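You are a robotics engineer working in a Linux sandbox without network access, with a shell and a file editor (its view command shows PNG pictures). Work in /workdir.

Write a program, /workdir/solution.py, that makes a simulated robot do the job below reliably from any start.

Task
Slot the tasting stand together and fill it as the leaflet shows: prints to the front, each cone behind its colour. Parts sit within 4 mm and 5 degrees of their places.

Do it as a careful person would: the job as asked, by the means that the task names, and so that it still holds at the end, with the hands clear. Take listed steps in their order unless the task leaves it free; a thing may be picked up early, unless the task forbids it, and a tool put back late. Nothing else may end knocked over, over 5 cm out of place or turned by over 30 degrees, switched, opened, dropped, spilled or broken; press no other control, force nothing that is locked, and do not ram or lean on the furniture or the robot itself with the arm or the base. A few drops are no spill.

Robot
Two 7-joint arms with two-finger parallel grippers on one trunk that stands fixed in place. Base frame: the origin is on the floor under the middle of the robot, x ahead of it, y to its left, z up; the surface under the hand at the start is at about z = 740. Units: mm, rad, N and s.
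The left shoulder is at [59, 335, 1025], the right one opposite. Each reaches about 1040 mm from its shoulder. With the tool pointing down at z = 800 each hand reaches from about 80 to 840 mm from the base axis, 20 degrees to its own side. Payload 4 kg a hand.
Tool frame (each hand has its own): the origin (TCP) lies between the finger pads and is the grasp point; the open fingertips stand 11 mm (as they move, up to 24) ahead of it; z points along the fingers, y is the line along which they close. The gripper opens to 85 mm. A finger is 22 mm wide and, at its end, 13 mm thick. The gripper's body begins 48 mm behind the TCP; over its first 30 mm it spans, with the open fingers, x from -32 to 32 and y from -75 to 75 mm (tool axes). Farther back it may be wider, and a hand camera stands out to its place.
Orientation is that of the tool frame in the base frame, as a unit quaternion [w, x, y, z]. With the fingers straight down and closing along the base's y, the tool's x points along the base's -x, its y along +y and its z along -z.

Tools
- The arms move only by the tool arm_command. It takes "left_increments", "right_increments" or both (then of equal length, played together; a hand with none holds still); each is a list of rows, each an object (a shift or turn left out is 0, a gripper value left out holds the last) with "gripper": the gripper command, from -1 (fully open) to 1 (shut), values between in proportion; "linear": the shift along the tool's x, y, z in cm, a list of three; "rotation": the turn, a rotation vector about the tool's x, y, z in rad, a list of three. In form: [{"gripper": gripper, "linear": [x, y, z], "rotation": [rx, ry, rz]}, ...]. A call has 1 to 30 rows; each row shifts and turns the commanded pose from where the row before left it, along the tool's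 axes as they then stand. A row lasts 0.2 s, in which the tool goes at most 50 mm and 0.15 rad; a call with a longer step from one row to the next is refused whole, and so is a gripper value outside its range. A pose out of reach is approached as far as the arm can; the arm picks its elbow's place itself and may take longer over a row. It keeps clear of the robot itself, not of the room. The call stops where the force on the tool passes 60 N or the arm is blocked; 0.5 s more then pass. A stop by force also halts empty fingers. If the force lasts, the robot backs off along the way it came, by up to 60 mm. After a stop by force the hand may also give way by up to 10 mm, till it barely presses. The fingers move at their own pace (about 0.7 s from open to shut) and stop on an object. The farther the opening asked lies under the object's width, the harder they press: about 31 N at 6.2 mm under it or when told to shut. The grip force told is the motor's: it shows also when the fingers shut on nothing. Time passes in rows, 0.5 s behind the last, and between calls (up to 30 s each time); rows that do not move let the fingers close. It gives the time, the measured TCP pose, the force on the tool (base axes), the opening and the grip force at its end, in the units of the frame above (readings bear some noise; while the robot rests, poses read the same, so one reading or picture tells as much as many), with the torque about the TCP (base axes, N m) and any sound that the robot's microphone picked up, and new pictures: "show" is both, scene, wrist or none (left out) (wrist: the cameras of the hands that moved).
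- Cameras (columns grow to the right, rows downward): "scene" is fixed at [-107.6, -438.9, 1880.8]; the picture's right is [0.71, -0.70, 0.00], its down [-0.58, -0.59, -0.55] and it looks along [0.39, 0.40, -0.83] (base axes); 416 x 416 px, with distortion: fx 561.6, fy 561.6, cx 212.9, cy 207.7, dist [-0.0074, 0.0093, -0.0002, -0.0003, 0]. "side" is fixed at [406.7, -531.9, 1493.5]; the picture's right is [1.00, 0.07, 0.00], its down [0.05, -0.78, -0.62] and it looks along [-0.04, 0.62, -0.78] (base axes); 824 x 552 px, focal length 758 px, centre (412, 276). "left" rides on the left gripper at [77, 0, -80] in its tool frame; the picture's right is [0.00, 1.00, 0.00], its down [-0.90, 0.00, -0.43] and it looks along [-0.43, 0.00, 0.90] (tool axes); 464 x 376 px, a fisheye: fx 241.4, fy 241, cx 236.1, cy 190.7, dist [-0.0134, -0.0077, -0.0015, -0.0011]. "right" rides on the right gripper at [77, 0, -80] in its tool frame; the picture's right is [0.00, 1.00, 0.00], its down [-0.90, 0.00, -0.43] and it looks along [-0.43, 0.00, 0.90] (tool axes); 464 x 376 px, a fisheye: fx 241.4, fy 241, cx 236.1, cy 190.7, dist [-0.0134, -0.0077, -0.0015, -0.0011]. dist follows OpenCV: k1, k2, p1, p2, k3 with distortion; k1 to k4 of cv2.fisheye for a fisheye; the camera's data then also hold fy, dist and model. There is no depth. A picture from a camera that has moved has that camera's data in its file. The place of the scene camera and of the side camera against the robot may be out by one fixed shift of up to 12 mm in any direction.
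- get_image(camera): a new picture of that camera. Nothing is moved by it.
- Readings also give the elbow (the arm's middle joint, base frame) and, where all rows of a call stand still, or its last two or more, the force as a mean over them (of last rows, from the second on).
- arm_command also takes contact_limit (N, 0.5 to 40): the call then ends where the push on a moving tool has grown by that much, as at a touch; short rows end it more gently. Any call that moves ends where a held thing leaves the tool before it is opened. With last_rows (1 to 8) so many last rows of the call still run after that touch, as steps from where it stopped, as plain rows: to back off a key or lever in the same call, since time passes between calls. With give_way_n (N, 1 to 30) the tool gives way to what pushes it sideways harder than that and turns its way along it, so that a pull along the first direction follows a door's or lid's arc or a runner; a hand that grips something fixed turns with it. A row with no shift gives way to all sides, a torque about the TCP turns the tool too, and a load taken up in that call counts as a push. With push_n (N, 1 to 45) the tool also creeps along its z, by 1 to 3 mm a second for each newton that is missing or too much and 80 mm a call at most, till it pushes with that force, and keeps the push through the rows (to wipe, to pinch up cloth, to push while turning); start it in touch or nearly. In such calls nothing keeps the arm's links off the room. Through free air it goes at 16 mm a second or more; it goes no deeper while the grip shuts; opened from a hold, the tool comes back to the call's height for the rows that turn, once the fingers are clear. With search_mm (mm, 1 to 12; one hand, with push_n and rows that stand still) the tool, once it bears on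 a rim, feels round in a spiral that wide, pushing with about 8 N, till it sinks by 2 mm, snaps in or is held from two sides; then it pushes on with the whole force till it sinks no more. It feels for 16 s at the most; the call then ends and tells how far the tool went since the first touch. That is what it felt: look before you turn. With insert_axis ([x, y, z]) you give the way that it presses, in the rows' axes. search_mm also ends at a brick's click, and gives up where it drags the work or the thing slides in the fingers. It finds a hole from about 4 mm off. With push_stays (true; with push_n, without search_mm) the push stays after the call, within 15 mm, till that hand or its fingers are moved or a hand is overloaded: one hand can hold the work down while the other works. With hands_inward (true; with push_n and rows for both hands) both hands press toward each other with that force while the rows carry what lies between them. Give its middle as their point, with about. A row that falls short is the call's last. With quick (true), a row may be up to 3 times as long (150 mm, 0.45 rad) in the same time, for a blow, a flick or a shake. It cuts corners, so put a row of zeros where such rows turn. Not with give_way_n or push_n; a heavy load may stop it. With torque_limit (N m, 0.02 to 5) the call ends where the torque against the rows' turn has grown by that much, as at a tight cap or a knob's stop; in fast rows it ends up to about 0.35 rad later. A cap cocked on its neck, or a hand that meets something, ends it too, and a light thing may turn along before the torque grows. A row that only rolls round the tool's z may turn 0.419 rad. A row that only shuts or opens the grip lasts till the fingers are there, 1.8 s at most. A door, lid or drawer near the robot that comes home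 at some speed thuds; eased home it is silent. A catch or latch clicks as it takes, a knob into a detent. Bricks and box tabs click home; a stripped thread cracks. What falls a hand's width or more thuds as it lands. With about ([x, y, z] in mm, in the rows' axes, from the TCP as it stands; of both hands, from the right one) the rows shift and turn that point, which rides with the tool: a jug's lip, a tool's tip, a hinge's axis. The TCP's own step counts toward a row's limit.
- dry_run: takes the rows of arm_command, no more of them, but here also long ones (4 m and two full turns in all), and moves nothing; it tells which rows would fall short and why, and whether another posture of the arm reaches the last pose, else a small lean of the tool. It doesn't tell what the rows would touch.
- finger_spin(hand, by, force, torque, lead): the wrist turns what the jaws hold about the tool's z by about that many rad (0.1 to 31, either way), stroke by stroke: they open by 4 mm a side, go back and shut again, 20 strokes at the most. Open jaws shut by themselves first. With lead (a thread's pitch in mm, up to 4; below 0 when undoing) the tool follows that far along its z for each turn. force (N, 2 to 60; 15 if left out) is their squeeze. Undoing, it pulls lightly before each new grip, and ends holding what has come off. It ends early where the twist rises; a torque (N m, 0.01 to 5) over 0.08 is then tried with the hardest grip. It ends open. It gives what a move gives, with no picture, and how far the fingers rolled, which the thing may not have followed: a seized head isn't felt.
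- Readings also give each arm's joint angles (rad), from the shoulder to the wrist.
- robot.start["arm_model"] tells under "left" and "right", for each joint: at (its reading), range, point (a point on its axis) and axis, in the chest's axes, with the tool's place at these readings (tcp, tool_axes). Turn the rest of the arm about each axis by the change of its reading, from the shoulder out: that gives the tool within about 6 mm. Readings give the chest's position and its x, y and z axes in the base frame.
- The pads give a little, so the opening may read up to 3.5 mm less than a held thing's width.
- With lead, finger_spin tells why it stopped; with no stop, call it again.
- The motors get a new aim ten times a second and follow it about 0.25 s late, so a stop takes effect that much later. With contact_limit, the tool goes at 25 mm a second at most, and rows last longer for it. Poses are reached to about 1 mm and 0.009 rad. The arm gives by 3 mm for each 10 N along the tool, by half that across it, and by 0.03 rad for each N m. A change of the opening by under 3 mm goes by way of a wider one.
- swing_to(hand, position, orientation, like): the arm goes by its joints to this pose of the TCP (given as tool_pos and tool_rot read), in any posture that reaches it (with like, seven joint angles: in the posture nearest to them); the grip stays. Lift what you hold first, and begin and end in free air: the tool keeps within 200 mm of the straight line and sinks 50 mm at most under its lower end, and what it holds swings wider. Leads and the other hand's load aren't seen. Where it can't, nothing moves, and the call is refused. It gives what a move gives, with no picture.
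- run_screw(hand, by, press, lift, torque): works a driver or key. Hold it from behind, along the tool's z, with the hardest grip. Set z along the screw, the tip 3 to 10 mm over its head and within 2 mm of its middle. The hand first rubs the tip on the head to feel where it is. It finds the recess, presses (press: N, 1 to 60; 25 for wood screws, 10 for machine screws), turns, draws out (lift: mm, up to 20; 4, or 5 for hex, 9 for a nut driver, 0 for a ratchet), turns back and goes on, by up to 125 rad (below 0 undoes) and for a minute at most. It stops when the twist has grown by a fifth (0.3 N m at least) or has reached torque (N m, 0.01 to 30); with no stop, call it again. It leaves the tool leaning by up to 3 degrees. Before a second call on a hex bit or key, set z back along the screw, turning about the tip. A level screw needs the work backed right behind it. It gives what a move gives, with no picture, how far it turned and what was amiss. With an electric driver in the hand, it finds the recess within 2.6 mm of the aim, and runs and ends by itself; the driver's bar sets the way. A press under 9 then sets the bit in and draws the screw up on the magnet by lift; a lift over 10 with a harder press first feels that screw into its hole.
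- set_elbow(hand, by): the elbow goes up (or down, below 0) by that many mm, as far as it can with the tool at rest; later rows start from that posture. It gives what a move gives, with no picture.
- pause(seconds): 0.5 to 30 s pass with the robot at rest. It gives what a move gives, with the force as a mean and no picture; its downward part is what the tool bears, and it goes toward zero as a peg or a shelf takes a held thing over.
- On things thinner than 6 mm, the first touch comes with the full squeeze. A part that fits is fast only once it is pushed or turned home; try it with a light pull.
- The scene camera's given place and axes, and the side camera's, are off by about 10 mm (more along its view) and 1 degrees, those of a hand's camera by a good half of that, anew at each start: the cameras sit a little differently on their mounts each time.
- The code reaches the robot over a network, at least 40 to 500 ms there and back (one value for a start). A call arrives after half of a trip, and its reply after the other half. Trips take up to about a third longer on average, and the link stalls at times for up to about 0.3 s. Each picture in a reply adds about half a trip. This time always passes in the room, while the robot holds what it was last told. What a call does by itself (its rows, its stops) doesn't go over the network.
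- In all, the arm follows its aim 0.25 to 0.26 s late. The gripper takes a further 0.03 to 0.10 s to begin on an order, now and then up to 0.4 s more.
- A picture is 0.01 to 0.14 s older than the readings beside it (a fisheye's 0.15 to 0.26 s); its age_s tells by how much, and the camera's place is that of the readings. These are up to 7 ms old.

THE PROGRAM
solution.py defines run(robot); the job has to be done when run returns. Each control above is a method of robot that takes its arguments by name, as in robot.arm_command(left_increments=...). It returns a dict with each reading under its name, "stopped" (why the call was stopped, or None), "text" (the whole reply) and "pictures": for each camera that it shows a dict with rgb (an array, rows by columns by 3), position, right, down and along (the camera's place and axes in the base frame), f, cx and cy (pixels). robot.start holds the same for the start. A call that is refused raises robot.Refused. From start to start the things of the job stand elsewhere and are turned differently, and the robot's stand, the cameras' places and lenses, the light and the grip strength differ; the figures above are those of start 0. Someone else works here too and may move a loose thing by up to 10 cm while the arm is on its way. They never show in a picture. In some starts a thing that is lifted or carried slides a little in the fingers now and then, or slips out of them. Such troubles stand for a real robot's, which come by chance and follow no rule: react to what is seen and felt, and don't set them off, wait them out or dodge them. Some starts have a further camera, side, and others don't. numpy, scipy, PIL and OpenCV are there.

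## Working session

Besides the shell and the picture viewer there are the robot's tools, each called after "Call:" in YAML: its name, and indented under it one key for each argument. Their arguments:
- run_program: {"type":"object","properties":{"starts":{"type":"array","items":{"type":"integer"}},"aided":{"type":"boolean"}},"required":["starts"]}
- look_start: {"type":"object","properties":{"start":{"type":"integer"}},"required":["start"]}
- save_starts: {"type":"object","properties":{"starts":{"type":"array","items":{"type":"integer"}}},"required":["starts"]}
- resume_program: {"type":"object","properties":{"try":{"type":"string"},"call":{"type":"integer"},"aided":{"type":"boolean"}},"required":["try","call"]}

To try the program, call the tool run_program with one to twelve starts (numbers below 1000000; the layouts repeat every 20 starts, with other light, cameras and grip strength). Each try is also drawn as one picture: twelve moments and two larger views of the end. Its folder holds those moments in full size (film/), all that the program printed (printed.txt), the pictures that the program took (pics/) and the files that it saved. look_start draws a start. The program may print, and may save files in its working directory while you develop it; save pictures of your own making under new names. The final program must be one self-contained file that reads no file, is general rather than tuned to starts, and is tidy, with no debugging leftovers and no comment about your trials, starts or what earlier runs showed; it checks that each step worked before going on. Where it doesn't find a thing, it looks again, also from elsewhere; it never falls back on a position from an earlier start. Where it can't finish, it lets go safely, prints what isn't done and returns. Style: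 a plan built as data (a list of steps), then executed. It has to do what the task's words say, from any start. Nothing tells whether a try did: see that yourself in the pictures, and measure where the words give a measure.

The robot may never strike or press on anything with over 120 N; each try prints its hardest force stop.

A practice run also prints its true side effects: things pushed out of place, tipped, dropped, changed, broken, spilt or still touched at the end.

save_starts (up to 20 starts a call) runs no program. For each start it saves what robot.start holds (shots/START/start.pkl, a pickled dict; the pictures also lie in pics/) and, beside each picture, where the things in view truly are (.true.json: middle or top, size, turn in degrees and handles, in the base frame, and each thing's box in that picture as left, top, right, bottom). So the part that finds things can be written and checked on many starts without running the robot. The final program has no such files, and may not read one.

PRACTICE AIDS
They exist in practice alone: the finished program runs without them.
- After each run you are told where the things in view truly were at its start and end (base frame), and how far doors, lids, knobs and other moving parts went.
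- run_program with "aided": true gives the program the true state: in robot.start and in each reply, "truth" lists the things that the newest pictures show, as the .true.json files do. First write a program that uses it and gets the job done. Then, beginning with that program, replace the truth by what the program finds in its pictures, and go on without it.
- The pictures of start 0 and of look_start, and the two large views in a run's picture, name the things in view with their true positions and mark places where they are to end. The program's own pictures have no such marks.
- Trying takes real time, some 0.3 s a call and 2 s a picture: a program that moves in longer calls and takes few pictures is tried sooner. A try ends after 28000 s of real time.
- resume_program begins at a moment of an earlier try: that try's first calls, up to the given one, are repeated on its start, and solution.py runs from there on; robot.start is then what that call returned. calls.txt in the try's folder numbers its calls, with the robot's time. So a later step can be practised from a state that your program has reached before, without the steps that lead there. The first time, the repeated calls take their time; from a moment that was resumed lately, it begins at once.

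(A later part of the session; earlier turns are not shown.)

```bash
cd /workdir; cat dev/p4_arm.py
```

```text
# ---------------------------------------------------------------- the arms

FULL_OPENING = 85.0
LONGEST_REACH = 722.0
ROW_TURN = 0.14


class Trouble(Exception):
    """A step didn't work out."""


class Lost(Trouble):
    """The held part has left the hand."""


def pointing(position, yaw, lean=0.0):
    """A tool pose with the fingers down, leaning by lean towards the heading yaw."""
    return shift(*position) @ turn(z=yaw) @ turn(y=180 - lean)


def finger_reach(opening):
    """How far the fingertips stand ahead of the TCP."""
    return math.sqrt(57.1 ** 2 - (opening / 2 - 4.9) ** 2) - 32.8


def gripper_value(opening):
    return float(np.clip(1 - 2 * opening / FULL_OPENING, -1, 1))


def gripper_boxes(opening):
    half, tip = opening / 2, finger_reach(opening)
    spans = [(-32, 32, -60, 60, -78, -48), (-40, 40, -46, 46, -170, -78), (-58, -28, -22, 22, -127, -82),
             (38, 88, -48, 48, -185, -128), (84, 100, -22, 22, -125, -86)]
    for side in (-1, 1):
        spans += [(-11, 11, side * half, side * (half + 13), tip - 28, tip),
                  (-14, 14, side * half, side * (half + 32), tip - 58, tip - 28),
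                  (-19, 19, side * 8, side * (half + 14), -48, tip - 50),
                  (-18, 18, side * 56, side * 78, -97, -35)]
    return Boxes.join([Boxes.of(spans), Boxes.of([(-17, 17, -17, 17, -36, -2)]).at(MOUNT)])


def between(start, end, yaw=None, step=30.0):
    """Poses along a straight line, turning by yaw about the vertical and by the rest as the tool leans."""
    if yaw is None:
        yaw = swing_angle(start, end)
    rest = rotation_vector(inverse(start) @ turn(z=-yaw) @ end)
    line = end[:3, 3] - start[:3, 3]
    count = max(1, math.ceil(np.linalg.norm(line) / step),
                math.ceil((abs(math.radians(yaw)) + np.linalg.norm(rest)) / ROW_TURN))
    return [frame(start[:3, 3] + share * line, (turn(z=share * yaw) @ start)[:3, :3] @ rotation_matrix(share * rest))
            for share in np.arange(1, count + 1) / count]


def swing_angle(start, end):
    return wrap(math.degrees(math.atan2(end[1, 1], end[0, 1]) - math.atan2(start[1, 1], start[0, 1])))


def rows_through(start, poses):
    rows = []
    for pose in poses:
        twist = to_twist(inverse(start) @ pose)
        rows.append({"linear": (twist[:3] / 10).tolist(), "rotation": twist[3:].tolist()})
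        start = pose
    return rows


class Arm:
    """One arm: its kinematics, its latest readings and what it holds."""

    def __init__(self, name, start):
        model = start["arm_model"][name]
        chest = frame(start["chest position"], np.array(start["chest axes"]).T)
        self.name, self.side = name, 1 if name == "left" else -1
        self.axes = unit(model["axis"]) @ chest[:3, :3].T
        self.points = carry(chest, model["point"])
        self.rest, self.limits = np.array(model["at"]), np.array(model["range"])
        self.rest_tool = chest @ frame(model["tcp"], np.array(model["tool_axes"]).T)
        self.wrist = carry(inverse(self.rest_tool), self.points[5])
        self.camera = Camera()
        self.bias = np.zeros(3)
        self.load = self.grip = None
        self.read(start)

    def read(self, reply):
        w, x, y, z = reply[self.name + "_tool_rot"]
        self.reading = np.array(reply[self.name + "_tool_pos"], float)
        self.tool = frame(self.reading + self.bias, Rotation.from_quat([x, y, z, w]).as_matrix())
        self.joints = np.array(reply[self.name + "_joint angles"], float)
        self.opening = float(reply[self.name + "_grip_width"])
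        self.force = np.array(reply[self.name + "_force"], float)
        if self.load:
            self.load.pose = self.tool @ inverse(self.grip)

    def chain(self, joints):
        """The tool's pose, and a point and the axis of each joint."""
        rotation, origin = np.eye(3), np.zeros(3)
        points, axes = np.empty((7, 3)), np.empty((7, 3))
        for index, (point, axis, angle) in enumerate(zip(self.points, self.axes, joints - self.rest)):
            points[index], axes[index] = rotation @ point + origin, rotation @ axis
            rotation = rotation @ rotation_matrix(axis * angle)
            origin = points[index] - rotation @ point
        return frame(origin, rotation) @ self.rest_tool, points, axes

    def follow(self, joints, goal, rounds=3, fixed=None):
        """The joints after the least motion that brings the tool to the goal, or None."""
        for _ in range(rounds + 1):
            tool, points, axes = self.chain(joints)
            error = np.concatenate([(goal[:3, 3] - tool[:3, 3]) / 300,
                                    cv2.Rodrigues(goal[:3, :3] @ tool[:3, :3].T)[0][:, 0]])
            if np.linalg.norm(error) < 0.004:
                return joints
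            jacobian = np.vstack([np.cross(axes, tool[:3, 3] - points).T / 300, axes.T])
            if fixed is not None:
                jacobian[:, fixed] = 0
            step = jacobian.T @ np.linalg.solve(jacobian @ jacobian.T + 1e-4 * np.eye(6), error)
            joints = joints + step / max(1.0, np.abs(step).max() / 0.5)
        return None

    def stretch(self, tool):
        """The distance from the shoulder to the wrist."""
        return float(np.linalg.norm(carry(tool, self.wrist) - self.points[1]))

    def within_limits(self, joints, margin=0.05):
        return bool(np.all((joints > self.limits[:, 0] + margin) & (joints < self.limits[:, 1] - margin)))

    def posture(self, tool):
        """The joints for a tool pose with the elbow straight up, or None."""
        if not 290 < self.stretch(tool) < LONGEST_REACH:
            return None
        towards = carry(tool, self.wrist) - self.points[1]
        joints = np.array([math.atan2(towards[1], towards[0]) * self.axes[0, 2], 0.6, 0, 1.3, 0, 1.2, 0])
        joints[6] = math.radians(swing_angle(self.chain(joints)[0], tool)) * np.sign(self.chain(joints)[2][6, 2])
        joints = self.follow(joints, tool, 25, fixed=2)
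        if joints is None:
            return None
        joints = np.radians(wrap(np.degrees(joints)))
        return joints if self.within_limits(joints, 0.12) else None

    def links(self, joints):
        tool, points, _ = self.chain(joints)
        return Boxes.join([Boxes.around(points[1], points[3], 50), Boxes.around(points[3], points[5], 48),
                           Boxes.around(points[5], carry(tool, (0, 0, -200)), 44)])

    def boxes(self):
        return Boxes.join([self.links(self.joints), gripper_boxes(self.opening).at(self.tool)])


class Cell:
    """The robot and what it knows of the things around it."""

    def __init__(self, robot):
        self.robot = robot
        self.arms = [Arm(name, robot.start) for name in ("left", "right")]
        self.things = {}
        self.room = Boxes.of([(-200, 1200, -1200, 1200, TABLE - 100, TABLE), (-90, 70, -70, 70, TABLE, 1900)]
                             + [(0, 120, y - 60, y + 60, TABLE, 940) for y in (-330, 330)])

    def other(self, arm):
        return self.arms[arm is self.arms[0]]

    def obstacles(self, *ignored):
        return Boxes.join([self.room] + [thing.boxes() for thing in self.things.values() if thing not in ignored])

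    def screens(self, *ignored):
        """What may stand in the way of a camera."""
        return Boxes.join(thing.boxes() for thing in self.things.values()
                          if thing not in ignored and thing.name not in ("leaflet", "unseen things"))

    def take(self, reply):
        for arm in self.arms:
            arm.read(reply)
        return reply

    def look(self, arm):
        view = View(arm.camera, self.robot.get_image(camera=arm.name)["pictures"][arm.name])
        arm.bias = view.tool[:3, 3] - arm.reading
        arm.tool = view.tool
        if arm.load:
            arm.load.pose = arm.tool @ inverse(arm.grip)
        if arm.camera.white is None:
            arm.camera.white = view.table_colour()
        view.robot = Boxes.join([gripper_boxes(arm.opening).at(arm.tool), self.other(arm).boxes()])
        return view

    # ---- moves

    def command(self, arm, rows, **options):
        """Play the rows; returns why they were stopped, or None."""
        for first in range(0, len(rows), 30):
            reply = self.take(self.robot.arm_command(**{arm.name + "_increments": rows[first:first + 30]}, **options))
            if arm.load and arm.opening < self.held_opening - 2.5:
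                raise Lost(arm.load.name)
            if reply["stopped"]:
                return reply["stopped"]
        return None

    def straight(self, arm, goal, step=30.0, **options):
        return self.command(arm, rows_through(arm.tool, between(arm.tool, goal, step=step)) + [{}, {}], **options)

    def nudge(self, arm, offset, step=5.0, **options):
        """Shift the commanded pose by an offset in base axes."""
        count = max(1, math.ceil(np.linalg.norm(offset) / step))
        row = {"linear": (arm.tool[:3, :3].T @ np.asarray(offset, float) / count / 10).tolist()}
        return self.command(arm, [row] * count + [{}, {}], **options)

    def settle(self, arm, goal, tolerance=0.4, tries=4):
        """Go to a pose in free air, again and again until the readings agree with it."""
        for _ in range(tries):
            error = to_twist(inverse(arm.tool) @ goal)
            if np.linalg.norm((goal - arm.tool)[:2, 3]) < tolerance and np.linalg.norm(error[:3]) < 1.5 \
                    and np.linalg.norm(error[3:]) < 0.004:
                return
            if self.straight(arm, goal, 12.0, contact_limit=8):
                raise Trouble("the %s hand met something" % arm.name)

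    def set_opening(self, arm, opening):
        self.command(arm, [{"gripper": gripper_value(opening)}, {}])

    # ---- routes

    def trace(self, arm, joints, poses, hand, obstacles, rival, margin):
        """The joints at the end of the poses, or None if a limit or an obstacle is in the way."""
        track = []
        for pose in poses:
            joints = arm.follow(joints, pose, 5) if arm.stretch(pose) < LONGEST_REACH + 4 else None
            if joints is None or not arm.within_limits(joints, 0.03):
                return None
            track.append(joints)
        for pose, angles in zip(poses, track):
            moved, links = hand.at(pose), arm.links(angles)
            if moved.clearance(obstacles) < margin or Boxes.join([moved, links]).clearance(rival) < 15:
                return None
            lower = Boxes(links.centres[1:], links.halves[1:], links.axes[1:])
            if lower.clearance(obstacles) < 10:
                return None
        return joints

    def route(self, arm, joints, start, goal, hand, obstacles, rival):
        """A way up, across and down to the goal: (poses, the joints at its end), or None."""
        rises = sorted(((up, down) for up in range(0, 241, 40) for down in range(0, 241, 40)), key=sum)
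        near = min(8.0, hand.at(start).clearance(obstacles) - 1, hand.at(goal).clearance(obstacles) - 1)
        yaw, heads, blocked = swing_angle(start, goal), {}, set()
        for up, down in rises:
            first, last = shift(z=up) @ start, shift(z=down) @ goal
            if arm.stretch(last) > LONGEST_REACH or down in blocked or last[2, 3] > max(1160, goal[2, 3]):
                continue
            if up not in heads:
                head = between(start, first) if up else []
                heads[up] = head, self.trace(arm, joints, head, hand, obstacles, rival, near)
            head, raised = heads[up]
            if raised is None:
                continue
            for turning in (yaw, yaw - math.copysign(360, yaw)):
                across = between(first, last, turning)
                if any(hand.at(pose).clearance(obstacles) < 10 for pose in across[::-3]):
                    break
                arrived = self.trace(arm, raised, across, hand, obstacles, rival, 10)
                if arrived is not None:
                    tail = between(last, goal) if down else []
                    ended = self.trace(arm, arrived, tail, hand, obstacles, rival, near)
                    if ended is not None:
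                        return head + across + tail, ended
        return None

    def hand_boxes(self, arm):
        hand = gripper_boxes(arm.opening)
        return Boxes.join([hand, arm.load.shape.boxes.at(inverse(arm.grip))]) if arm.load else hand

    def try_travel(self, arm, goal):
        found = self.route(arm, arm.joints, arm.tool, goal, self.hand_boxes(arm), self.obstacles(arm.load),
                           self.other(arm).boxes())
        if found is None:
            return False
        stopped = self.command(arm, rows_through(arm.tool, found[0]) + [{}, {}])
        if stopped or gap(arm.tool, goal)[0] > 12:
            raise Trouble("the %s arm didn't get through: %s" % (arm.name, stopped))
        return True

    def travel(self, arm, goal):
        """Go to a pose through free air, if need be by way of the arm's resting place."""
        if self.try_travel(arm, goal):
            return
        self.park(self.other(arm))
        if self.try_travel(arm, goal):
            return
        self.park(arm)
        if not self.try_travel(arm, goal):
            raise Trouble("no free way for the %s arm" % arm.name)

    def park(self, arm):
        """Take the arm to its own side, high up, and set its elbow upright."""
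        yaw = math.degrees(math.atan2(-arm.tool[0, 1], arm.tool[1, 1]))
        if np.linalg.norm(arm.tool[:3, 3] - parking(arm)) > 20:
            if not any(self.try_travel(arm, pointing(parking(arm), angle)) for angle in (yaw, 180, 90, 270)):
                raise Trouble("no free way back for the %s arm" % arm.name)
        self.raise_elbow(arm)

    def raise_elbow(self, arm):
        joints = arm.posture(arm.tool)
        if joints is not None and abs(arm.joints[2]) > 0.3 and abs(joints[6] - arm.joints[6]) < 2:
            x, y, z, w = Rotation.from_matrix(arm.tool[:3, :3]).as_quat()
            try:
                self.take(self.robot.swing_to(hand=arm.name, position=arm.reading.tolist(),
                                              orientation=[w, x, y, z], like=joints.tolist()))
            except self.robot.Refused:
                pass

    def aim(self, arm, target, distance, yaw, lean):
        """The tool pose from which the camera looks at the target."""
        tool = pointing((0, 0, 0), yaw, lean)
        tool[:3, 3] = np.asarray(target) - carry(tool @ MOUNT, (0, 0, distance))
        return tool

    def is_free(self, arm, tool, margin=15.0):
        joints = arm.posture(tool)
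        if joints is None:
            return False
        hand = self.hand_boxes(arm).at(tool)
        return (hand.clearance(self.obstacles(arm.load)) > margin
                and Boxes.join([hand, arm.links(joints)]).clearance(self.other(arm).boxes()) > 25)

    def look_from(self, arm, poses):
        """A view from the first of the poses that the arm can get to, or None."""
        failures = 0
        for tool in poses:
            if self.is_free(arm, tool):
                if self.try_travel(arm, tool):
                    return self.look(arm)
                failures += 1
                if failures > 4:
                    break
        return None


def parking(arm):
    return np.array([360.0, arm.side * 400.0, 1090.0])
```

```bash
cd /workdir; cat dev/p5_survey.py dev/p6_job.py; cat show_truth.py
```

```text
# ---------------------------------------------------------------- finding the things

WORK_AREA = (180, 760, -520, 520)
RACK_PITCH = 42.0
ON_TABLE = freedom(10, 10, 1, 0.3, 0.3, 5)
IN_RACK = freedom(8, 3, 1, 3, 0.3, 2)
UPRIGHT = freedom(8, 8, 1.5, 1, 1, 0.01)


def around(pose, reach):
    x, y = pose[:2, 3]
    return x - reach, x + reach, y - reach, y + reach


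def overview(cell, x=400.0, y=190.0, yaw=0.0):
    """A view of the table from high above with each hand."""
    views = []
    for arm in cell.arms:
        cell.set_opening(arm, FULL_OPENING)
    for arm in sorted(cell.arms, key=lambda arm: -abs(arm.tool[1, 3]) * (abs(arm.tool[1, 3]) > y) + abs(arm.tool[1, 3])):
        view = cell.look_from(arm, [pointing((x, arm.side * (y + out), 1080), yaw + extra, -10)
                                    for out in (0, 60) for extra in (0, 20, -20)])
        views.append(view or cell.look(arm))
    return views


def find_plinth(cell, views, area=WORK_AREA):
    """The plinth, turned the way that its slots and pocket bear out best."""
    score, pose = search(views, PLINTH_MARKS, area, range(0, 180, 4), cell.screens(cell.things.get("plinth")))
    if score < 0.45:
        return None
    plinth = Thing("plinth", PLINTH, pose)
    fit(plinth, views, cell.screens(cell.things.get("plinth")), ON_TABLE, (10, 6, 4))
    pits = np.vstack([grid([-SLOT_X, SLOT_X], np.arange(30, 56, 6), [PLINTH_TOP]),
                      disc(6, PLINTH_TOP) + (*POCKET, 0)])

    def darkness(candidate):
        """How much darker than their neighbourhood the pits are, with some play for the cameras."""
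        total = 0.0
        for view in views:
            pixels = view.pixels(carry(candidate, pits))
            shown = view.covers(pixels) & ~view.robot.hide(view.eye, carry(candidate, pits))
            if shown.any():
                darkest = cv2.erode(view.rgb.sum(2), np.ones((7, 7), np.uint8))
                total -= float(sample(darkest, pixels[shown][None]).mean())
        return total

    plinth.pose = max((plinth.pose, plinth.pose @ turn(z=180)), key=darkness)
    return plinth


def calibrate(cell, plinth):
    """Look at the plinth from all sides with each hand, and so learn where the cameras really sit."""
    views = []
    middle = carry(plinth.pose, (0, 0, PLINTH_TOP))
    for arm in cell.arms:
        cell.park(cell.other(arm))
        towards = unit((arm.points[1] - middle) * (1, 1, 0))
        for yaw, lean in ((0, 10), (90, -20), (180, 5), (270, -15)):
            view = cell.look_from(arm, [shift(*(closer * towards)) @ cell.aim(arm, middle, distance, yaw + extra, lean)
                                        for closer in (0, 50, 100, 150) for distance in (255, 285)
                                        for extra in (0, -20, 20)])
            views += [view] if view else []
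    cameras = [arm.camera for arm in cell.arms]
    support = fit(plinth, views, cell.screens(plinth), freedom(10, 10, 2, 0.1, 0.1, 5),
                  (12, 8, 5, 3, 2, 1.5), cameras)
    good = [view for view, (share, count) in zip(views, support) if share > 0.6 and count > 40]
    return views, all(sum(view.camera is camera for view in good) >= 3 for camera in cameras)


def find_leaflet(views, plinth):
    x, y = plinth.pose[:2, 3]
    score, pose = search(views, LEAFLET_MARKS, (x + 90, x + 330, y - 220, y + 220), range(-98, -81, 4))
    return Thing("leaflet", LEAFLET, pose) if score > 0.4 else None


def find_rack(cell, views):
    """The rack and the boards in it, from the sign at its back."""
    score, pose = search(views, SIGN_MARKS, WORK_AREA, range(-180, 180, 4))
    if score < 0.6:
        return None
    sign = Thing("sign board", SIGN, pose @ shift(z=THICK))
    fit(sign, views, RACK.boxes.at(pose @ shift(y=-1.5 * RACK_PITCH)), freedom(8, 8, 1, 0.5, 0.3, 4))
    return [sign, Thing("rack", RACK, sign.pose @ shift(0, -1.5 * RACK_PITCH, -THICK)),
            Thing("rear side board", SIDE, sign.pose @ shift(y=-RACK_PITCH)),
            Thing("front side board", SIDE, sign.pose @ shift(y=-2 * RACK_PITCH)),
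            Thing("label rail", make_rail(CONE_COLOURS), sign.pose @ shift(y=-3 * RACK_PITCH))]


def find_shelf(cell, views, area=WORK_AREA):
    score, pose = search(views, SHELF_MARKS, area, range(0, 180, 3))
    if score < 0.45:
        return None
    shelf = Thing("cone shelf", SHELF, pose @ shift(z=14))
    fit(shelf, views, cell.screens(cell.things.get("cone shelf"), cell.things.get("shelf rest")), ON_TABLE)
    return [shelf, Thing("shelf rest", SHELF_REST, shelf.pose @ shift(z=-14))]


def find_cones(cell, views):
    cones = []
    for colour in CONE_COLOURS:
        score, pose = search(views, cone_marks(colour), WORK_AREA, [0])
        cone = Thing(colour + " cone", Cone(colour), pose @ shift(z=85 - CONE_SUNK))
        fit(cone, views, Boxes.of([]), UPRIGHT, (6, 4, 3))
        cones.append(cone)
    places = np.array([cone.pose[:2, 3] for cone in cones])
    middle = places.mean(0)
    along = np.linalg.svd(places - middle)[2][0]
    carrier = shift(*middle, TABLE) @ turn(z=math.degrees(math.atan2(along[1], along[0])))
    return cones + [Thing("carrier", CARRIER, carrier)]


def find_pot(cell, views, area=WORK_AREA):
    others = cell.screens(cell.things.get("toothpick pot"))
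    score, pose = search(views, POT_MARKS, area, [0], others, pitch=3.0)
    if score < 0.6:
        return None
    pot = Thing("toothpick pot", Pot(), pose)
    fit(pot, views, others, UPRIGHT, (5, 3, 2))
    return [pot]


def survey(cell):
    cell.things["unseen things"] = Thing("unseen things", Fixture(Boxes.of([(150, 900, -700, 700, TABLE, 882)])), np.eye(4))
    views = overview(cell)
    plinth = find_plinth(cell, views)
    cell.things["plinth"] = plinth
    leaflet = find_leaflet(views, plinth)
    if leaflet:
        cell.things["leaflet"] = leaflet
    more, ok = calibrate(cell, plinth)
    views += more
    print('calibrated', ok)
    for finder in (find_rack, find_shelf, find_cones, find_pot):
        for thing in finder(cell, views) or []:
            cell.things[thing.name] = thing
    del cell.things["unseen things"]
    return views


def run(robot):
    cell = Cell(robot)
    survey(cell)
import json,glob,pickle,sys
import numpy as np
def truth(s):
    T={}
    for f in sorted(glob.glob(f'/workdir/shots/{s}/pics/*.true.json')):
        for t in json.load(open(f))['things']:
            k=(t['name'],tuple(t['centre']))
            T[k]=t
    return list(T.values())
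if __name__=='__main__':
  for s in range(20):
    st=pickle.load(open(f'/workdir/shots/{s}/start.pkl','rb'))
    print('==',s,list(st['pictures']),np.round(st['left_tool_pos']),np.round(st['right_tool_pos']))
    print('; '.join(f"{t['name'].replace(' sample cone','').replace('stand ','')} {[int(v) for v in t['centre']]} {int(t['yaw'])}" for t in sorted(truth(s),key=lambda t:t['name']) if t['name'] in ('stand plinth','board rest','cone shelf','cone carrier','toothpick pot','leaflet')))
```

Call:
run_program:
  starts: [0]

```text
start 0: the program ran to its end; ended at 81 s after 28 calls; force stops 0; side effects: none; picture: runs/008_start0/film.png
truly, at the start (base frame, mm): stand plinth middle [402.0, -9.0, 752.0], turned -92.0 degrees; side board middle [446.0, 304.0, 795.0], turned -75.0 degrees; side board middle [487.0, 315.0, 795.0], turned -75.0 degrees; label rail middle [406.0, 293.0, 771.0], turned -75.0 degrees; sign board middle [528.0, 326.0, 813.0], turned -75.0 degrees; cone shelf middle [260.0, 316.0, 757.0], turned -86.0 degrees; red sample cone middle [451.0, -218.0, 806.0], turned -83.0 degrees; yellow sample cone middle [300.0, -237.0, 806.0], turned -83.0 degrees; green sample cone middle [526.0, -209.0, 806.0], turned -83.0 degrees; blue sample cone middle [375.0, -227.0, 806.0], turned -83.0 degrees; toothpick pot middle [529.0, -5.0, 769.0], turned -116.0 degrees; cone carrier middle [413.0, -223.0, 782.0], turned -83.0 degrees; board rest middle [467.0, 310.0, 752.0], turned -75.0 degrees; leaflet middle [697.0, -14.0, 873.0], turned -92.0 degrees; shelf rest middle [260.0, 316.0, 747.0], turned -86.0 degrees; cover knob middle [506.0, 500.0, 753.0], turned 90.0 degrees
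truly, at the end (base frame, mm): stand plinth middle [402.0, -9.0, 752.0], turned -92.0 degrees; side board middle [446.0, 304.0, 795.0], turned -75.0 degrees; side board middle [487.0, 315.0, 795.0], turned -75.0 degrees; label rail middle [406.0, 293.0, 771.0], turned -75.0 degrees; sign board middle [528.0, 326.0, 813.0], turned -75.0 degrees; cone shelf middle [260.0, 316.0, 757.0], turned -86.0 degrees; red sample cone middle [451.0, -218.0, 806.0], turned -83.0 degrees; yellow sample cone middle [300.0, -237.0, 806.0], turned -83.0 degrees; green sample cone middle [526.0, -209.0, 806.0], turned -83.0 degrees; blue sample cone middle [375.0, -227.0, 806.0], turned -83.0 degrees; toothpick pot middle [529.0, -5.0, 769.0], turned -116.0 degrees; cone carrier middle [413.0, -223.0, 782.0], turned -83.0 degrees; leaflet middle [697.0, -14.0, 873.0], turned -92.0 degrees; seed jar middle [321.0, 500.0, 763.0], turned -90.0 degrees; jar lid middle [421.0, 500.0, 746.0], turned 90.0 degrees; shelf rest middle [260.0, 316.0, 747.0], turned -86.0 degrees
calibrated True
```

```bash
cd /workdir; cat runs/008_start0/log.txt | cut -c1-330; ls runs/008_start0
```

```text
#1 1s arm_c l 2  [490.8, 232.8, 992.4] F [0.1, 0.0, 0.3] T [0.0, -0.02, -0.01] w 85.0 0.1 q  
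#2 2s arm_c r 2  [512.0, -183.2, 1001.8] F [0.4, -0.1, 0.1] T [0.04, -0.02, -0.01] w 85.3 0.1 q  
#3 5s arm_c l 7  [398.5, 187.6, 1080.0] F [0.1, -0.6, 0.0] T [-0.01, -0.01, 0.0] w 85.0 0.0 q  
look 0 left [398.6 187.6 1079.3|-179.8 t9.9]
#5 8s arm_c r 7  [398.9, -190.5, 1078.9] F [-0.1, 0.3, -0.6] T [-0.02, 0.04, 0.0] w 85.3 0.0 q  
look 1 right [399.7 -189.6 1079.5|-179.9 t10.1]
  search brown 0.79 [404.0 -4.0 740.0|88.0 t0.0] 0.6s
  fit#0 plinth [0, 1] [408.8 -8.4 739.3|88.2 t0.0] d [-4.2 -4.9 -0.7 -0.   0.   0.2] 0.48/204 0.31/204
  search ink 0.70 [610.8 -4.4 740.0|-94.0 t0.0] 0.2s
#7 16s arm_c r 30  [374.5, -324.2, 1087.2] F [0.1, 0.4, -0.1] T [-0.03, -0.04, -0.03] w 85.3 0.1 q [-0.4, -0.0, -0.5, 1.7, 0.1, 1.4, -0.9] 
#8 21s arm_c r 19  [359.8, -401.1, 1092.0] F [-0.5, 0.1, 0.7] T [0.0, -0.02, 0.0] w 85.3 0.0 q [-0.5, 0.0, -0.3, 1.7, 0.0, 1.4, -2.9] 
#9 24s arm_c l 11  [333.8, -8.0, 930.3] F [0.2, -0.4, -0.1] T [0.02, 0.03, -0.01] w 85.0 0.0 q [0.5, 0.4, -0.7, 1.8, 0.5, 0.9, 1.7] 
look 2 left [334.0 -7.8 929.8|180.0 t10.0]
#11 29s arm_c l 17  [408.0, 14.6, 915.6] F [0.2, 0.0, 0.3] T [0.03, -0.04, 0.0] w 85.0 0.0 q [0.2, 0.5, -0.5, 1.9, -0.1, 0.7, 1.0] 
look 3 left [407.8 14.4 915.0|-90.1 t19.7]
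#13 34s arm_c l 17  [453.9, -9.7, 912.0] F [0.2, 0.1, -0.4] T [-0.01, 0.03, 0.01] w 85.0 0.1 q [0.7, 0.7, 0.1, 1.4, -0.1, 1.2, -0.6] 
look 4 left [453.8 -9.6 911.6|-0.1 t5.2]
#15 39s arm_c l 16  [409.3, -15.3, 916.6] F [0.7, 0.8, 0.2] T [0.02, -0.01, -0.01] w 85.0 0.0 q [1.2, 0.7, 0.6, 1.3, -0.2, 1.3, -2.2] 
look 5 left [409.6 -15.1 915.8|90.1 t14.9]
#17 44s arm_c l 18  [358.3, 399.6, 1091.4] F [0.6, 0.3, -0.1] T [0.03, 0.0, 0.04] w 85.0 0.0 q [0.9, -0.1, 1.0, 1.8, 0.1, 1.4, -1.4] 
#18 48s swing l 0  [358.3, 399.3, 1091.0] F [0.1, 0.1, -0.5] T [-0.02, 0.0, -0.03] w 85.0 0.1 q [0.2, -0.0, 0.4, 1.7, 0.0, 1.4, -1.4] 
#19 55s arm_c r 30  [343.8, -149.5, 988.1] F [0.2, 0.6, 0.1] T [-0.06, -0.01, 0.01] w 85.3 0.1 q [-0.1, 0.3, -0.8, 1.8, 0.3, 1.3, 0.0] 
#20 60s arm_c r 19  [332.2, -9.7, 928.4] F [0.0, -0.5, 0.5] T [-0.02, 0.01, 0.0] w 85.3 0.0 q [0.2, 0.7, -1.3, 1.9, 0.9, 1.2, 1.4] 
look 6 right [332.5 -8.9 929.4|179.9 t9.8]
#22 67s arm_c r 30  [392.8, 8.3, 915.4] F [-0.9, 0.2, -1.2] T [-0.01, 0.02, 0.01] w 85.3 0.1 q [0.8, 0.5, -0.2, 1.6, 0.4, 1.0, -1.8] 
#23 70s arm_c r 10  [408.7, 12.1, 914.4] F [0.2, 0.7, -0.6] T [0.02, 0.0, -0.02] w 85.3 0.0 q [0.9, 0.7, 0.0, 1.3, 0.2, 1.4, -2.5] 
look 7 right [408.7 13.0 915.4|-90.0 t20.0]
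#25 75s arm_c r 17  [454.5, -8.6, 908.3] F [0.4, 0.2, -0.7] T [-0.02, 0.0, 0.02] w 85.3 0.1 q [0.4, 0.7, -0.5, 1.4, 0.3, 1.2, -0.9] 
look 8 right [454.3 -7.8 909.1|-0.1 t4.8]
#27 80s arm_c r 16  [409.3, -16.7, 915.8] F [0.0, -1.0, 0.0] T [0.01, 0.01, 0.02] w 85.3 0.2 q [-0.1, 0.7, -1.0, 1.8, 0.5, 0.8, 0.4] 
look 9 right [409.7 -16.0 916.7|90.0 t15.2]
  fit#1 plinth [2, 3, 4, 5, 6, 7, 8, 9] [402.5 -8.6 740.2|-91.8 t0.1] d [ 0.4 -6.3  1.   0.   0.1  0.1] 1.00/204 1.00/197 1.00/190 1.00/187 0.99/200 1.00/196 1.00/186 1.00/198
PRINT calibrated True
  search red 0.97 [532.0 332.0 740.0|-76.0 t0.0] 3.4s
  fit#2 sign board [0, 1, 2, 3, 4, 5, 6, 7, 8, 9] [528.6 327.0 746.5|-74.9 t0.1] d [ 4.  -4.6  0.5  0.1 -0.   1.1] 0.91/93 1.00/48 0.23/13 0.00/0 0.91/22 1.00/28 0.23/13 0.00/0 0.94/16 1.00/27
  search wood 0.81 [260.0 312.0 740.0|93.0 t0.0] 0.6s
  fit#3 cone shelf [0, 1, 2, 3, 4, 5, 6, 7, 8, 9] [260.5 317.7 754.4|94.0 t0.1] d [ 5.7 -0.8  0.4 -0.   0.1  1. ] 0.90/212 0.81/113 0.92/66 0.00/0 0.67/179 0.60/52 0.88/66 0.00/0 0.65/114 0.67/46
  search red 1.14 [452.0 -216.0 740.0|0.0 t0.0] 1.0s
  fit#4 red cone [0, 1, 2, 3, 4, 5, 6, 7, 8, 9] [450.7 -217.9 755.4|0.0 t0.4] d [-1.3 -1.9 -0.1  0.4  0.1 -0. ] 0.82/78 0.46/78 0.79/66 0.69/16 0.85/54 0.00/0 0.83/54 0.83/12 0.81/52 0.00/0
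  search yellow 0.95 [300.0 -232.0 740.0|0.0 t0.0] 1.1s
  fit#5 yellow cone [0, 1, 2, 3, 4, 5, 6, 7, 8, 9] [299.6 -236.0 754.8|-0.0 t0.4] d [-0.4 -4.  -0.7  0.4 -0.2 -0. ] 0.80/55 0.44/36 0.77/48 0.67/15 0.88/16 0.00/0 0.82/38 1.00/8 0.91/11 0.00/0
  search green 0.95 [524.0 -204.0 740.0|0.0 t0.0] 1.1s
  fit#6 green cone [0, 1, 2, 3, 4, 5, 6, 7, 8, 9] [526.2 -208.5 755.2|0.0 t0.3] d [ 2.2 -4.5 -0.3  0.3  0.2 -0. ] 0.87/78 0.55/78 0.61/18 0.62/40 0.68/25 0.00/0 0.00/0 0.67/27 0.79/24 0.00/0
  search blue 1.01 [376.0 -224.0 740.0|0.0 t0.0] 1.1s
  fit#7 blue cone [0, 1, 2, 3, 4, 5, 6, 7, 8, 9] [375.1 -227.0 755.7|-0.0 t0.3] d [-0.9 -3.   0.2  0.3 -0.  -0. ] 0.86/78 0.61/36 0.85/78 0.82/11 0.82/78 0.00/0 0.87/78 1.00/6 0.87/77 0.00/0
  search picks 1.22 [531.0 -4.0 740.0|0.0 t0.0] 10.5s
  fit#8 toothpick pot [0, 1, 2, 3, 4, 5, 6, 7, 8, 9] [529.2 -4.8 740.8|0.0 t0.0] d [-1.8 -0.8  0.8 -0.  -0.   0. ] 0.85/48 0.91/32 0.67/51 0.94/51 1.00/31 0.98/51 0.67/51 0.92/51 1.00/31 0.75/51
END plinth [402.5 -8.6 740.2|-91.8 t0.1]
END leaflet [610.8 -4.4 740.0|-94.0 t0.0]
END sign board [528.6 327.0 746.5|-74.9 t0.1]
END rack [467.7 310.6 740.4|-74.9 t0.1]
END rear side board [488.0 316.1 746.4|-74.9 t0.1]
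END front side board [447.4 305.1 746.4|-74.9 t0.1]
END label rail [406.9 294.2 746.3|-74.9 t0.1]
END cone shelf [260.5 317.7 754.4|94.0 t0.1]
END shelf rest [260.5 317.7 740.4|94.0 t0.1]
END red cone [450.7 -217.9 755.4|0.0 t0.4]
END yellow cone [299.6 -236.0 754.8|-0.0 t0.4]
END green cone [526.2 -208.5 755.2|0.0 t0.3]
END blue cone [375.1 -227.0 755.7|-0.0 t0.3]
END carrier [412.9 -222.3 740.0|-173.1 t0.0]
END toothpick pot [529.2 -4.8 740.8|0.0 t0.0]
END mount left [-3.69 -5.36 -0.67  5.33 -4.52 -2.95] [167.88 165.33 155.17]
END mount right [ 2.88 -0.1   5.42 -1.56  1.83  3.84] [171.88 163.91 151.43]
END real 127s cpu 23s
calls.txt
film
film.png
fits.pkl
log.txt
pics
printed.txt
solution.py
views
```

Call:
run_program:
  starts: [7,9,11,16,18,19]

```text
start 7: the program ran to its end; ended at 82 s after 28 calls; force stops 0; side effects: none; picture: runs/009_start7/film.png
truly, at the start (base frame, mm): stand plinth middle [516.0, 12.0, 752.0], turned -92.0 degrees; side board middle [503.0, 362.0, 795.0], turned -98.0 degrees; side board middle [545.0, 356.0, 795.0], turned -98.0 degrees; label rail middle [462.0, 368.0, 771.0], turned -98.0 degrees; sign board middle [586.0, 350.0, 813.0], turned -98.0 degrees; cone shelf middle [315.0, 297.0, 757.0], turned -99.0 degrees; red sample cone middle [460.0, -223.0, 806.0], turned -85.0 degrees; yellow sample cone middle [309.0, -236.0, 806.0], turned -85.0 degrees; green sample cone middle [536.0, -216.0, 806.0], turned -85.0 degrees; blue sample cone middle [385.0, -230.0, 806.0], turned -85.0 degrees; toothpick pot middle [307.0, -3.0, 769.0], turned -169.0 degrees; cone carrier middle [423.0, -226.0, 782.0], turned -85.0 degrees; board rest middle [524.0, 359.0, 752.0], turned -98.0 degrees;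 shelf rest middle [315.0, 297.0, 747.0], turned -99.0 degrees; leaflet middle [738.0, 4.0, 873.0], turned -92.0 degrees; burnt heating bar middle [336.0, -395.0, 756.0], turned -90.0 degrees
truly, at the end (base frame, mm): stand plinth middle [516.0, 12.0, 752.0], turned -92.0 degrees; side board middle [503.0, 362.0, 795.0], turned -98.0 degrees; side board middle [545.0, 356.0, 795.0], turned -98.0 degrees; label rail middle [462.0, 368.0, 771.0], turned -98.0 degrees; sign board middle [586.0, 350.0, 813.0], turned -98.0 degrees; cone shelf middle [315.0, 297.0, 757.0], turned -99.0 degrees; red sample cone middle [460.0, -223.0, 806.0], turned -85.0 degrees; yellow sample cone middle [309.0, -236.0, 806.0], turned -85.0 degrees; green sample cone middle [536.0, -216.0, 806.0], turned -85.0 degrees; blue sample cone middle [385.0, -230.0, 806.0], turned -85.0 degrees; toothpick pot middle [307.0, -3.0, 769.0], turned -169.0 degrees; leaflet middle [738.0, 4.0, 873.0], turned -92.0 degrees; cone carrier middle [423.0, -226.0, 782.0], turned -85.0 degrees; seed jar middle [371.0, 550.0, 763.0], turned -90.0 degrees; shelf rest middle [315.0, 297.0, 747.0], turned -99.0 degrees; board rest middle [524.0, 359.0, 752.0], turned -98.0 degrees
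calibrated True

start 9: the program ran to its end; ended at 73 s after 29 calls; force stops 0; side effects: none; picture: runs/009_start9/film.png
truly, at the start (base frame, mm): stand plinth middle [477.0, 5.0, 752.0], turned -15.0 degrees; side board middle [506.0, 279.0, 795.0], turned -80.0 degrees; side board middle [547.0, 286.0, 795.0], turned -80.0 degrees; label rail middle [465.0, 271.0, 771.0], turned -80.0 degrees; sign board middle [589.0, 293.0, 813.0], turned -80.0 degrees; cone shelf middle [314.0, 298.0, 757.0], turned -83.0 degrees; red sample cone middle [464.0, -211.0, 806.0], turned -98.0 degrees; yellow sample cone middle [313.0, -191.0, 806.0], turned -98.0 degrees; green sample cone middle [539.0, -221.0, 806.0], turned -98.0 degrees; blue sample cone middle [389.0, -201.0, 806.0], turned -98.0 degrees; toothpick pot middle [432.0, -358.0, 769.0], turned 11.0 degrees; cone carrier middle [426.0, -206.0, 782.0], turned -98.0 degrees; board rest middle [527.0, 282.0, 752.0], turned -80.0 degrees; leaflet middle [747.0, 13.0, 873.0], turned -89.0 degrees; shelf rest middle [314.0, 298.0, 747.0], turned -83.0 degrees; burnt heating bar middle [336.0, -445.0, 756.0], turned -90.0 degrees
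truly, at the end (base frame, mm): stand plinth middle [477.0, 5.0, 752.0], turned -15.0 degrees; side board middle [506.0, 279.0, 795.0], turned -80.0 degrees; side board middle [547.0, 286.0, 795.0], turned -80.0 degrees; label rail middle [465.0, 271.0, 771.0], turned -80.0 degrees; sign board middle [589.0, 293.0, 813.0], turned -80.0 degrees; cone shelf middle [314.0, 298.0, 757.0], turned -83.0 degrees; red sample cone middle [464.0, -211.0, 806.0], turned -98.0 degrees; yellow sample cone middle [313.0, -191.0, 806.0], turned -98.0 degrees; green sample cone middle [539.0, -221.0, 806.0], turned -98.0 degrees; blue sample cone middle [389.0, -201.0, 806.0], turned -98.0 degrees; toothpick pot middle [432.0, -358.0, 769.0], turned 11.0 degrees; cone carrier middle [426.0, -206.0, 782.0], turned -98.0 degrees; leaflet middle [747.0, 13.0, 873.0], turned -89.0 degrees; board rest middle [527.0, 282.0, 752.0], turned -80.0 degrees; seed jar middle [371.0, 500.0, 763.0], turned -90.0 degrees; shelf rest middle [314.0, 298.0, 747.0], turned -83.0 degrees
calibrated True

start 11: the program ran to its end; ended at 85 s after 30 calls; force stops 0; side effects: none; picture: runs/009_start11/film.png
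truly, at the start (base frame, mm): stand plinth middle [414.0, -80.0, 752.0], turned 146.0 degrees; side board middle [437.0, 246.0, 795.0], turned -100.0 degrees; side board middle [478.0, 239.0, 795.0], turned -100.0 degrees; label rail middle [395.0, 253.0, 771.0], turned -100.0 degrees; sign board middle [520.0, 232.0, 813.0], turned -100.0 degrees; cone shelf middle [271.0, 249.0, 757.0], turned -86.0 degrees; red sample cone middle [439.0, -285.0, 806.0], turned -90.0 degrees; yellow sample cone middle [287.0, -285.0, 806.0], turned -90.0 degrees; green sample cone middle [515.0, -285.0, 806.0], turned -90.0 degrees; blue sample cone middle [363.0, -285.0, 806.0], turned -90.0 degrees; toothpick pot middle [399.0, -414.0, 769.0], turned -33.0 degrees; cone carrier middle [401.0, -285.0, 782.0], turned -90.0 degrees; thumb nut middle [466.0, -544.0, 803.0], turned -90.0 degrees; leaflet middle [695.0, -70.0, 873.0], turned -90.0 degrees; press arm middle [466.0, -645.0, 827.0], turned -90.0 degrees; burnt heating bar middle [286.0, -495.0, 756.0], turned -90.0 degrees
truly, at the end (base frame, mm): stand plinth middle [414.0, -80.0, 752.0], turned 146.0 degrees; side board middle [437.0, 246.0, 795.0], turned -100.0 degrees; side board middle [478.0, 239.0, 795.0], turned -100.0 degrees; label rail middle [395.0, 253.0, 771.0], turned -100.0 degrees; sign board middle [520.0, 232.0, 813.0], turned -100.0 degrees; cone shelf middle [271.0, 249.0, 757.0], turned -86.0 degrees; red sample cone middle [439.0, -285.0, 806.0], turned -90.0 degrees; yellow sample cone middle [287.0, -285.0, 806.0], turned -90.0 degrees; green sample cone middle [515.0, -285.0, 806.0], turned -90.0 degrees; blue sample cone middle [363.0, -285.0, 806.0], turned -90.0 degrees; toothpick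 pot middle [399.0, -414.0, 769.0], turned -33.0 degrees; cone carrier middle [401.0, -285.0, 782.0], turned -90.0 degrees; leaflet middle [695.0, -70.0, 873.0], turned -90.0 degrees; seed jar middle [321.0, 450.0, 763.0], turned -90.0 degrees; jar lid middle [421.0, 450.0, 746.0], turned 90.0 degrees; cover knob middle [506.0, 450.0, 753.0], turned 90.0 degrees
calibrated True

start 16: the program ran to its end; ended at 83 s after 30 calls; force stops 0; side effects: none; picture: runs/009_start16/film.png
truly, at the start (base frame, mm): stand plinth middle [594.0, -20.0, 752.0], turned -32.0 degrees; side board middle [613.0, 311.0, 795.0], turned -81.0 degrees; side board middle [654.0, 318.0, 795.0], turned -81.0 degrees; label rail middle [571.0, 304.0, 771.0], turned -81.0 degrees; sign board middle [696.0, 325.0, 813.0], turned -81.0 degrees; cone shelf middle [473.0, 292.0, 757.0], turned -89.0 degrees; red sample cone middle [625.0, -245.0, 806.0], turned -90.0 degrees; yellow sample cone middle [473.0, -245.0, 806.0], turned -90.0 degrees; green sample cone middle [701.0, -245.0, 806.0], turned -90.0 degrees; blue sample cone middle [549.0, -245.0, 806.0], turned -90.0 degrees; toothpick pot middle [445.0, -342.0, 769.0], turned -176.0 degrees; cone carrier middle [587.0, -245.0, 782.0], turned -90.0 degrees; pink snack pot middle [480.0, 610.0, 765.0], turned -88.0 degrees; seed jar middle [521.0, 500.0, 763.0], turned -90.0 degrees; burnt heating bar middle [486.0, -445.0, 756.0], turned -90.0 degrees; red snack pot middle [480.0, 723.0, 765.0], turned -87.0 degrees
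truly, at the end (base frame, mm): stand plinth middle [594.0, -20.0, 752.0], turned -32.0 degrees; side board middle [613.0, 311.0, 795.0], turned -81.0 degrees; side board middle [654.0, 318.0, 795.0], turned -81.0 degrees; label rail middle [571.0, 304.0, 771.0], turned -81.0 degrees; sign board middle [696.0, 325.0, 813.0], turned -81.0 degrees; cone shelf middle [473.0, 292.0, 757.0], turned -89.0 degrees; red sample cone middle [625.0, -245.0, 806.0], turned -90.0 degrees; yellow sample cone middle [473.0, -245.0, 806.0], turned -90.0 degrees; green sample cone middle [701.0, -245.0, 806.0], turned -90.0 degrees; blue sample cone middle [549.0, -245.0, 806.0], turned -90.0 degrees; toothpick pot middle [445.0, -342.0, 769.0], turned -176.0 degrees; cone carrier middle [587.0, -245.0, 782.0], turned -90.0 degrees; leaflet middle [871.0, -38.0, 873.0], turned -90.0 degrees; shelf rest middle [473.0, 292.0, 747.0], turned -89.0 degrees; board rest middle [634.0, 315.0, 752.0], turned -81.0 degrees; seed jar middle [521.0, 500.0, 763.0], turned -90.0 degrees
calibrated True

start 18: the program ran to its end; ended at 73 s after 28 calls; force stops 0; side effects: none; picture: runs/009_start18/film.png
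truly, at the start (base frame, mm): stand plinth middle [458.0, 31.0, 752.0], turned 81.0 degrees; side board middle [456.0, 350.0, 795.0], turned -98.0 degrees; side board middle [498.0, 344.0, 795.0], turned -98.0 degrees; label rail middle [415.0, 356.0, 771.0], turned -98.0 degrees; sign board middle [540.0, 338.0, 813.0], turned -98.0 degrees; cone shelf middle [296.0, 331.0, 757.0], turned -105.0 degrees; red sample cone middle [411.0, -200.0, 806.0], turned -94.0 degrees; yellow sample cone middle [259.0, -189.0, 806.0], turned -94.0 degrees; green sample cone middle [486.0, -205.0, 806.0], turned -94.0 degrees; blue sample cone middle [335.0, -195.0, 806.0], turned -94.0 degrees; toothpick pot middle [240.0, 34.0, 769.0], turned 78.0 degrees; board rest middle [477.0, 347.0, 752.0], turned -98.0 degrees; cone carrier middle [373.0, -197.0, 782.0], turned -94.0 degrees; leaflet middle [694.0, -3.0, 873.0], turned -90.0 degrees; shelf rest middle [296.0, 331.0, 747.0], turned -105.0 degrees; cover knob middle [506.0, 550.0, 753.0], turned 90.0 degrees
truly, at the end (base frame, mm): stand plinth middle [458.0, 31.0, 752.0], turned 81.0 degrees; side board middle [456.0, 350.0, 795.0], turned -98.0 degrees; side board middle [498.0, 344.0, 795.0], turned -98.0 degrees; label rail middle [415.0, 356.0, 771.0], turned -98.0 degrees; sign board middle [540.0, 338.0, 813.0], turned -98.0 degrees; cone shelf middle [296.0, 331.0, 757.0], turned -105.0 degrees; red sample cone middle [411.0, -200.0, 806.0], turned -94.0 degrees; yellow sample cone middle [259.0, -189.0, 806.0], turned -94.0 degrees; green sample cone middle [486.0, -205.0, 806.0], turned -94.0 degrees; blue sample cone middle [335.0, -195.0, 806.0], turned -94.0 degrees; toothpick pot middle [240.0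, 34.0, 769.0], turned 78.0 degrees; leaflet middle [694.0, -3.0, 873.0], turned -90.0 degrees; cone carrier middle [373.0, -197.0, 782.0], turned -94.0 degrees; shelf rest middle [296.0, 331.0, 747.0], turned -105.0 degrees; seed jar middle [321.0, 550.0, 763.0], turned -90.0 degrees; board rest middle [477.0, 347.0, 752.0], turned -98.0 degrees
calibrated True

start 19: the program ran to its end; ended at 84 s after 29 calls; force stops 0; side effects: none; picture: runs/009_start19/film.png
truly, at the start (base frame, mm): stand plinth middle [538.0, -20.0, 752.0], turned -90.0 degrees; side board middle [534.0, 323.0, 795.0], turned -90.0 degrees; side board middle [576.0, 323.0, 795.0], turned -90.0 degrees; label rail middle [492.0, 324.0, 771.0], turned -90.0 degrees; sign board middle [618.0, 323.0, 813.0], turned -90.0 degrees; cone shelf middle [362.0, 299.0, 757.0], turned -95.0 degrees; red sample cone middle [523.0, -271.0, 806.0], turned -92.0 degrees; yellow sample cone middle [371.0, -264.0, 806.0], turned -92.0 degrees; green sample cone middle [599.0, -274.0, 806.0], turned -92.0 degrees; blue sample cone middle [447.0, -268.0, 806.0], turned -92.0 degrees; toothpick pot middle [653.0, -192.0, 769.0], turned -179.0 degrees; cone carrier middle [485.0, -269.0, 782.0], turned -92.0 degrees; shelf rest middle [362.0, 299.0, 747.0], turned -95.0 degrees; burnt heating bar middle [386.0, -445.0, 756.0], turned -90.0 degrees; card rest middle [386.0, -445.0, 746.0], turned -90.0 degrees; board rest middle [555.0, 323.0, 752.0], turned -90.0 degrees
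truly, at the end (base frame, mm): stand plinth middle [538.0, -20.0, 752.0], turned -90.0 degrees; side board middle [534.0, 323.0, 795.0], turned -90.0 degrees; side board middle [576.0, 323.0, 795.0], turned -90.0 degrees; label rail middle [492.0, 324.0, 771.0], turned -90.0 degrees; sign board middle [618.0, 323.0, 813.0], turned -90.0 degrees; cone shelf middle [362.0, 299.0, 757.0], turned -95.0 degrees; red sample cone middle [523.0, -271.0, 806.0], turned -92.0 degrees; yellow sample cone middle [371.0, -264.0, 806.0], turned -92.0 degrees; green sample cone middle [599.0, -274.0, 806.0], turned -92.0 degrees; blue sample cone middle [447.0, -268.0, 806.0], turned -92.0 degrees; toothpick pot middle [653.0, -192.0, 769.0], turned -179.0 degrees; leaflet middle [796.0, -26.0, 873.0], turned -90.0 degrees; cone carrier middle [485.0, -269.0, 782.0], turned -92.0 degrees; seed jar middle [421.0, 500.0, 763.0], turned -90.0 degrees; shelf rest middle [362.0, 299.0, 747.0], turned -95.0 degrees; board rest middle [555.0, 323.0, 752.0], turned -90.0 degrees
calibrated True
```

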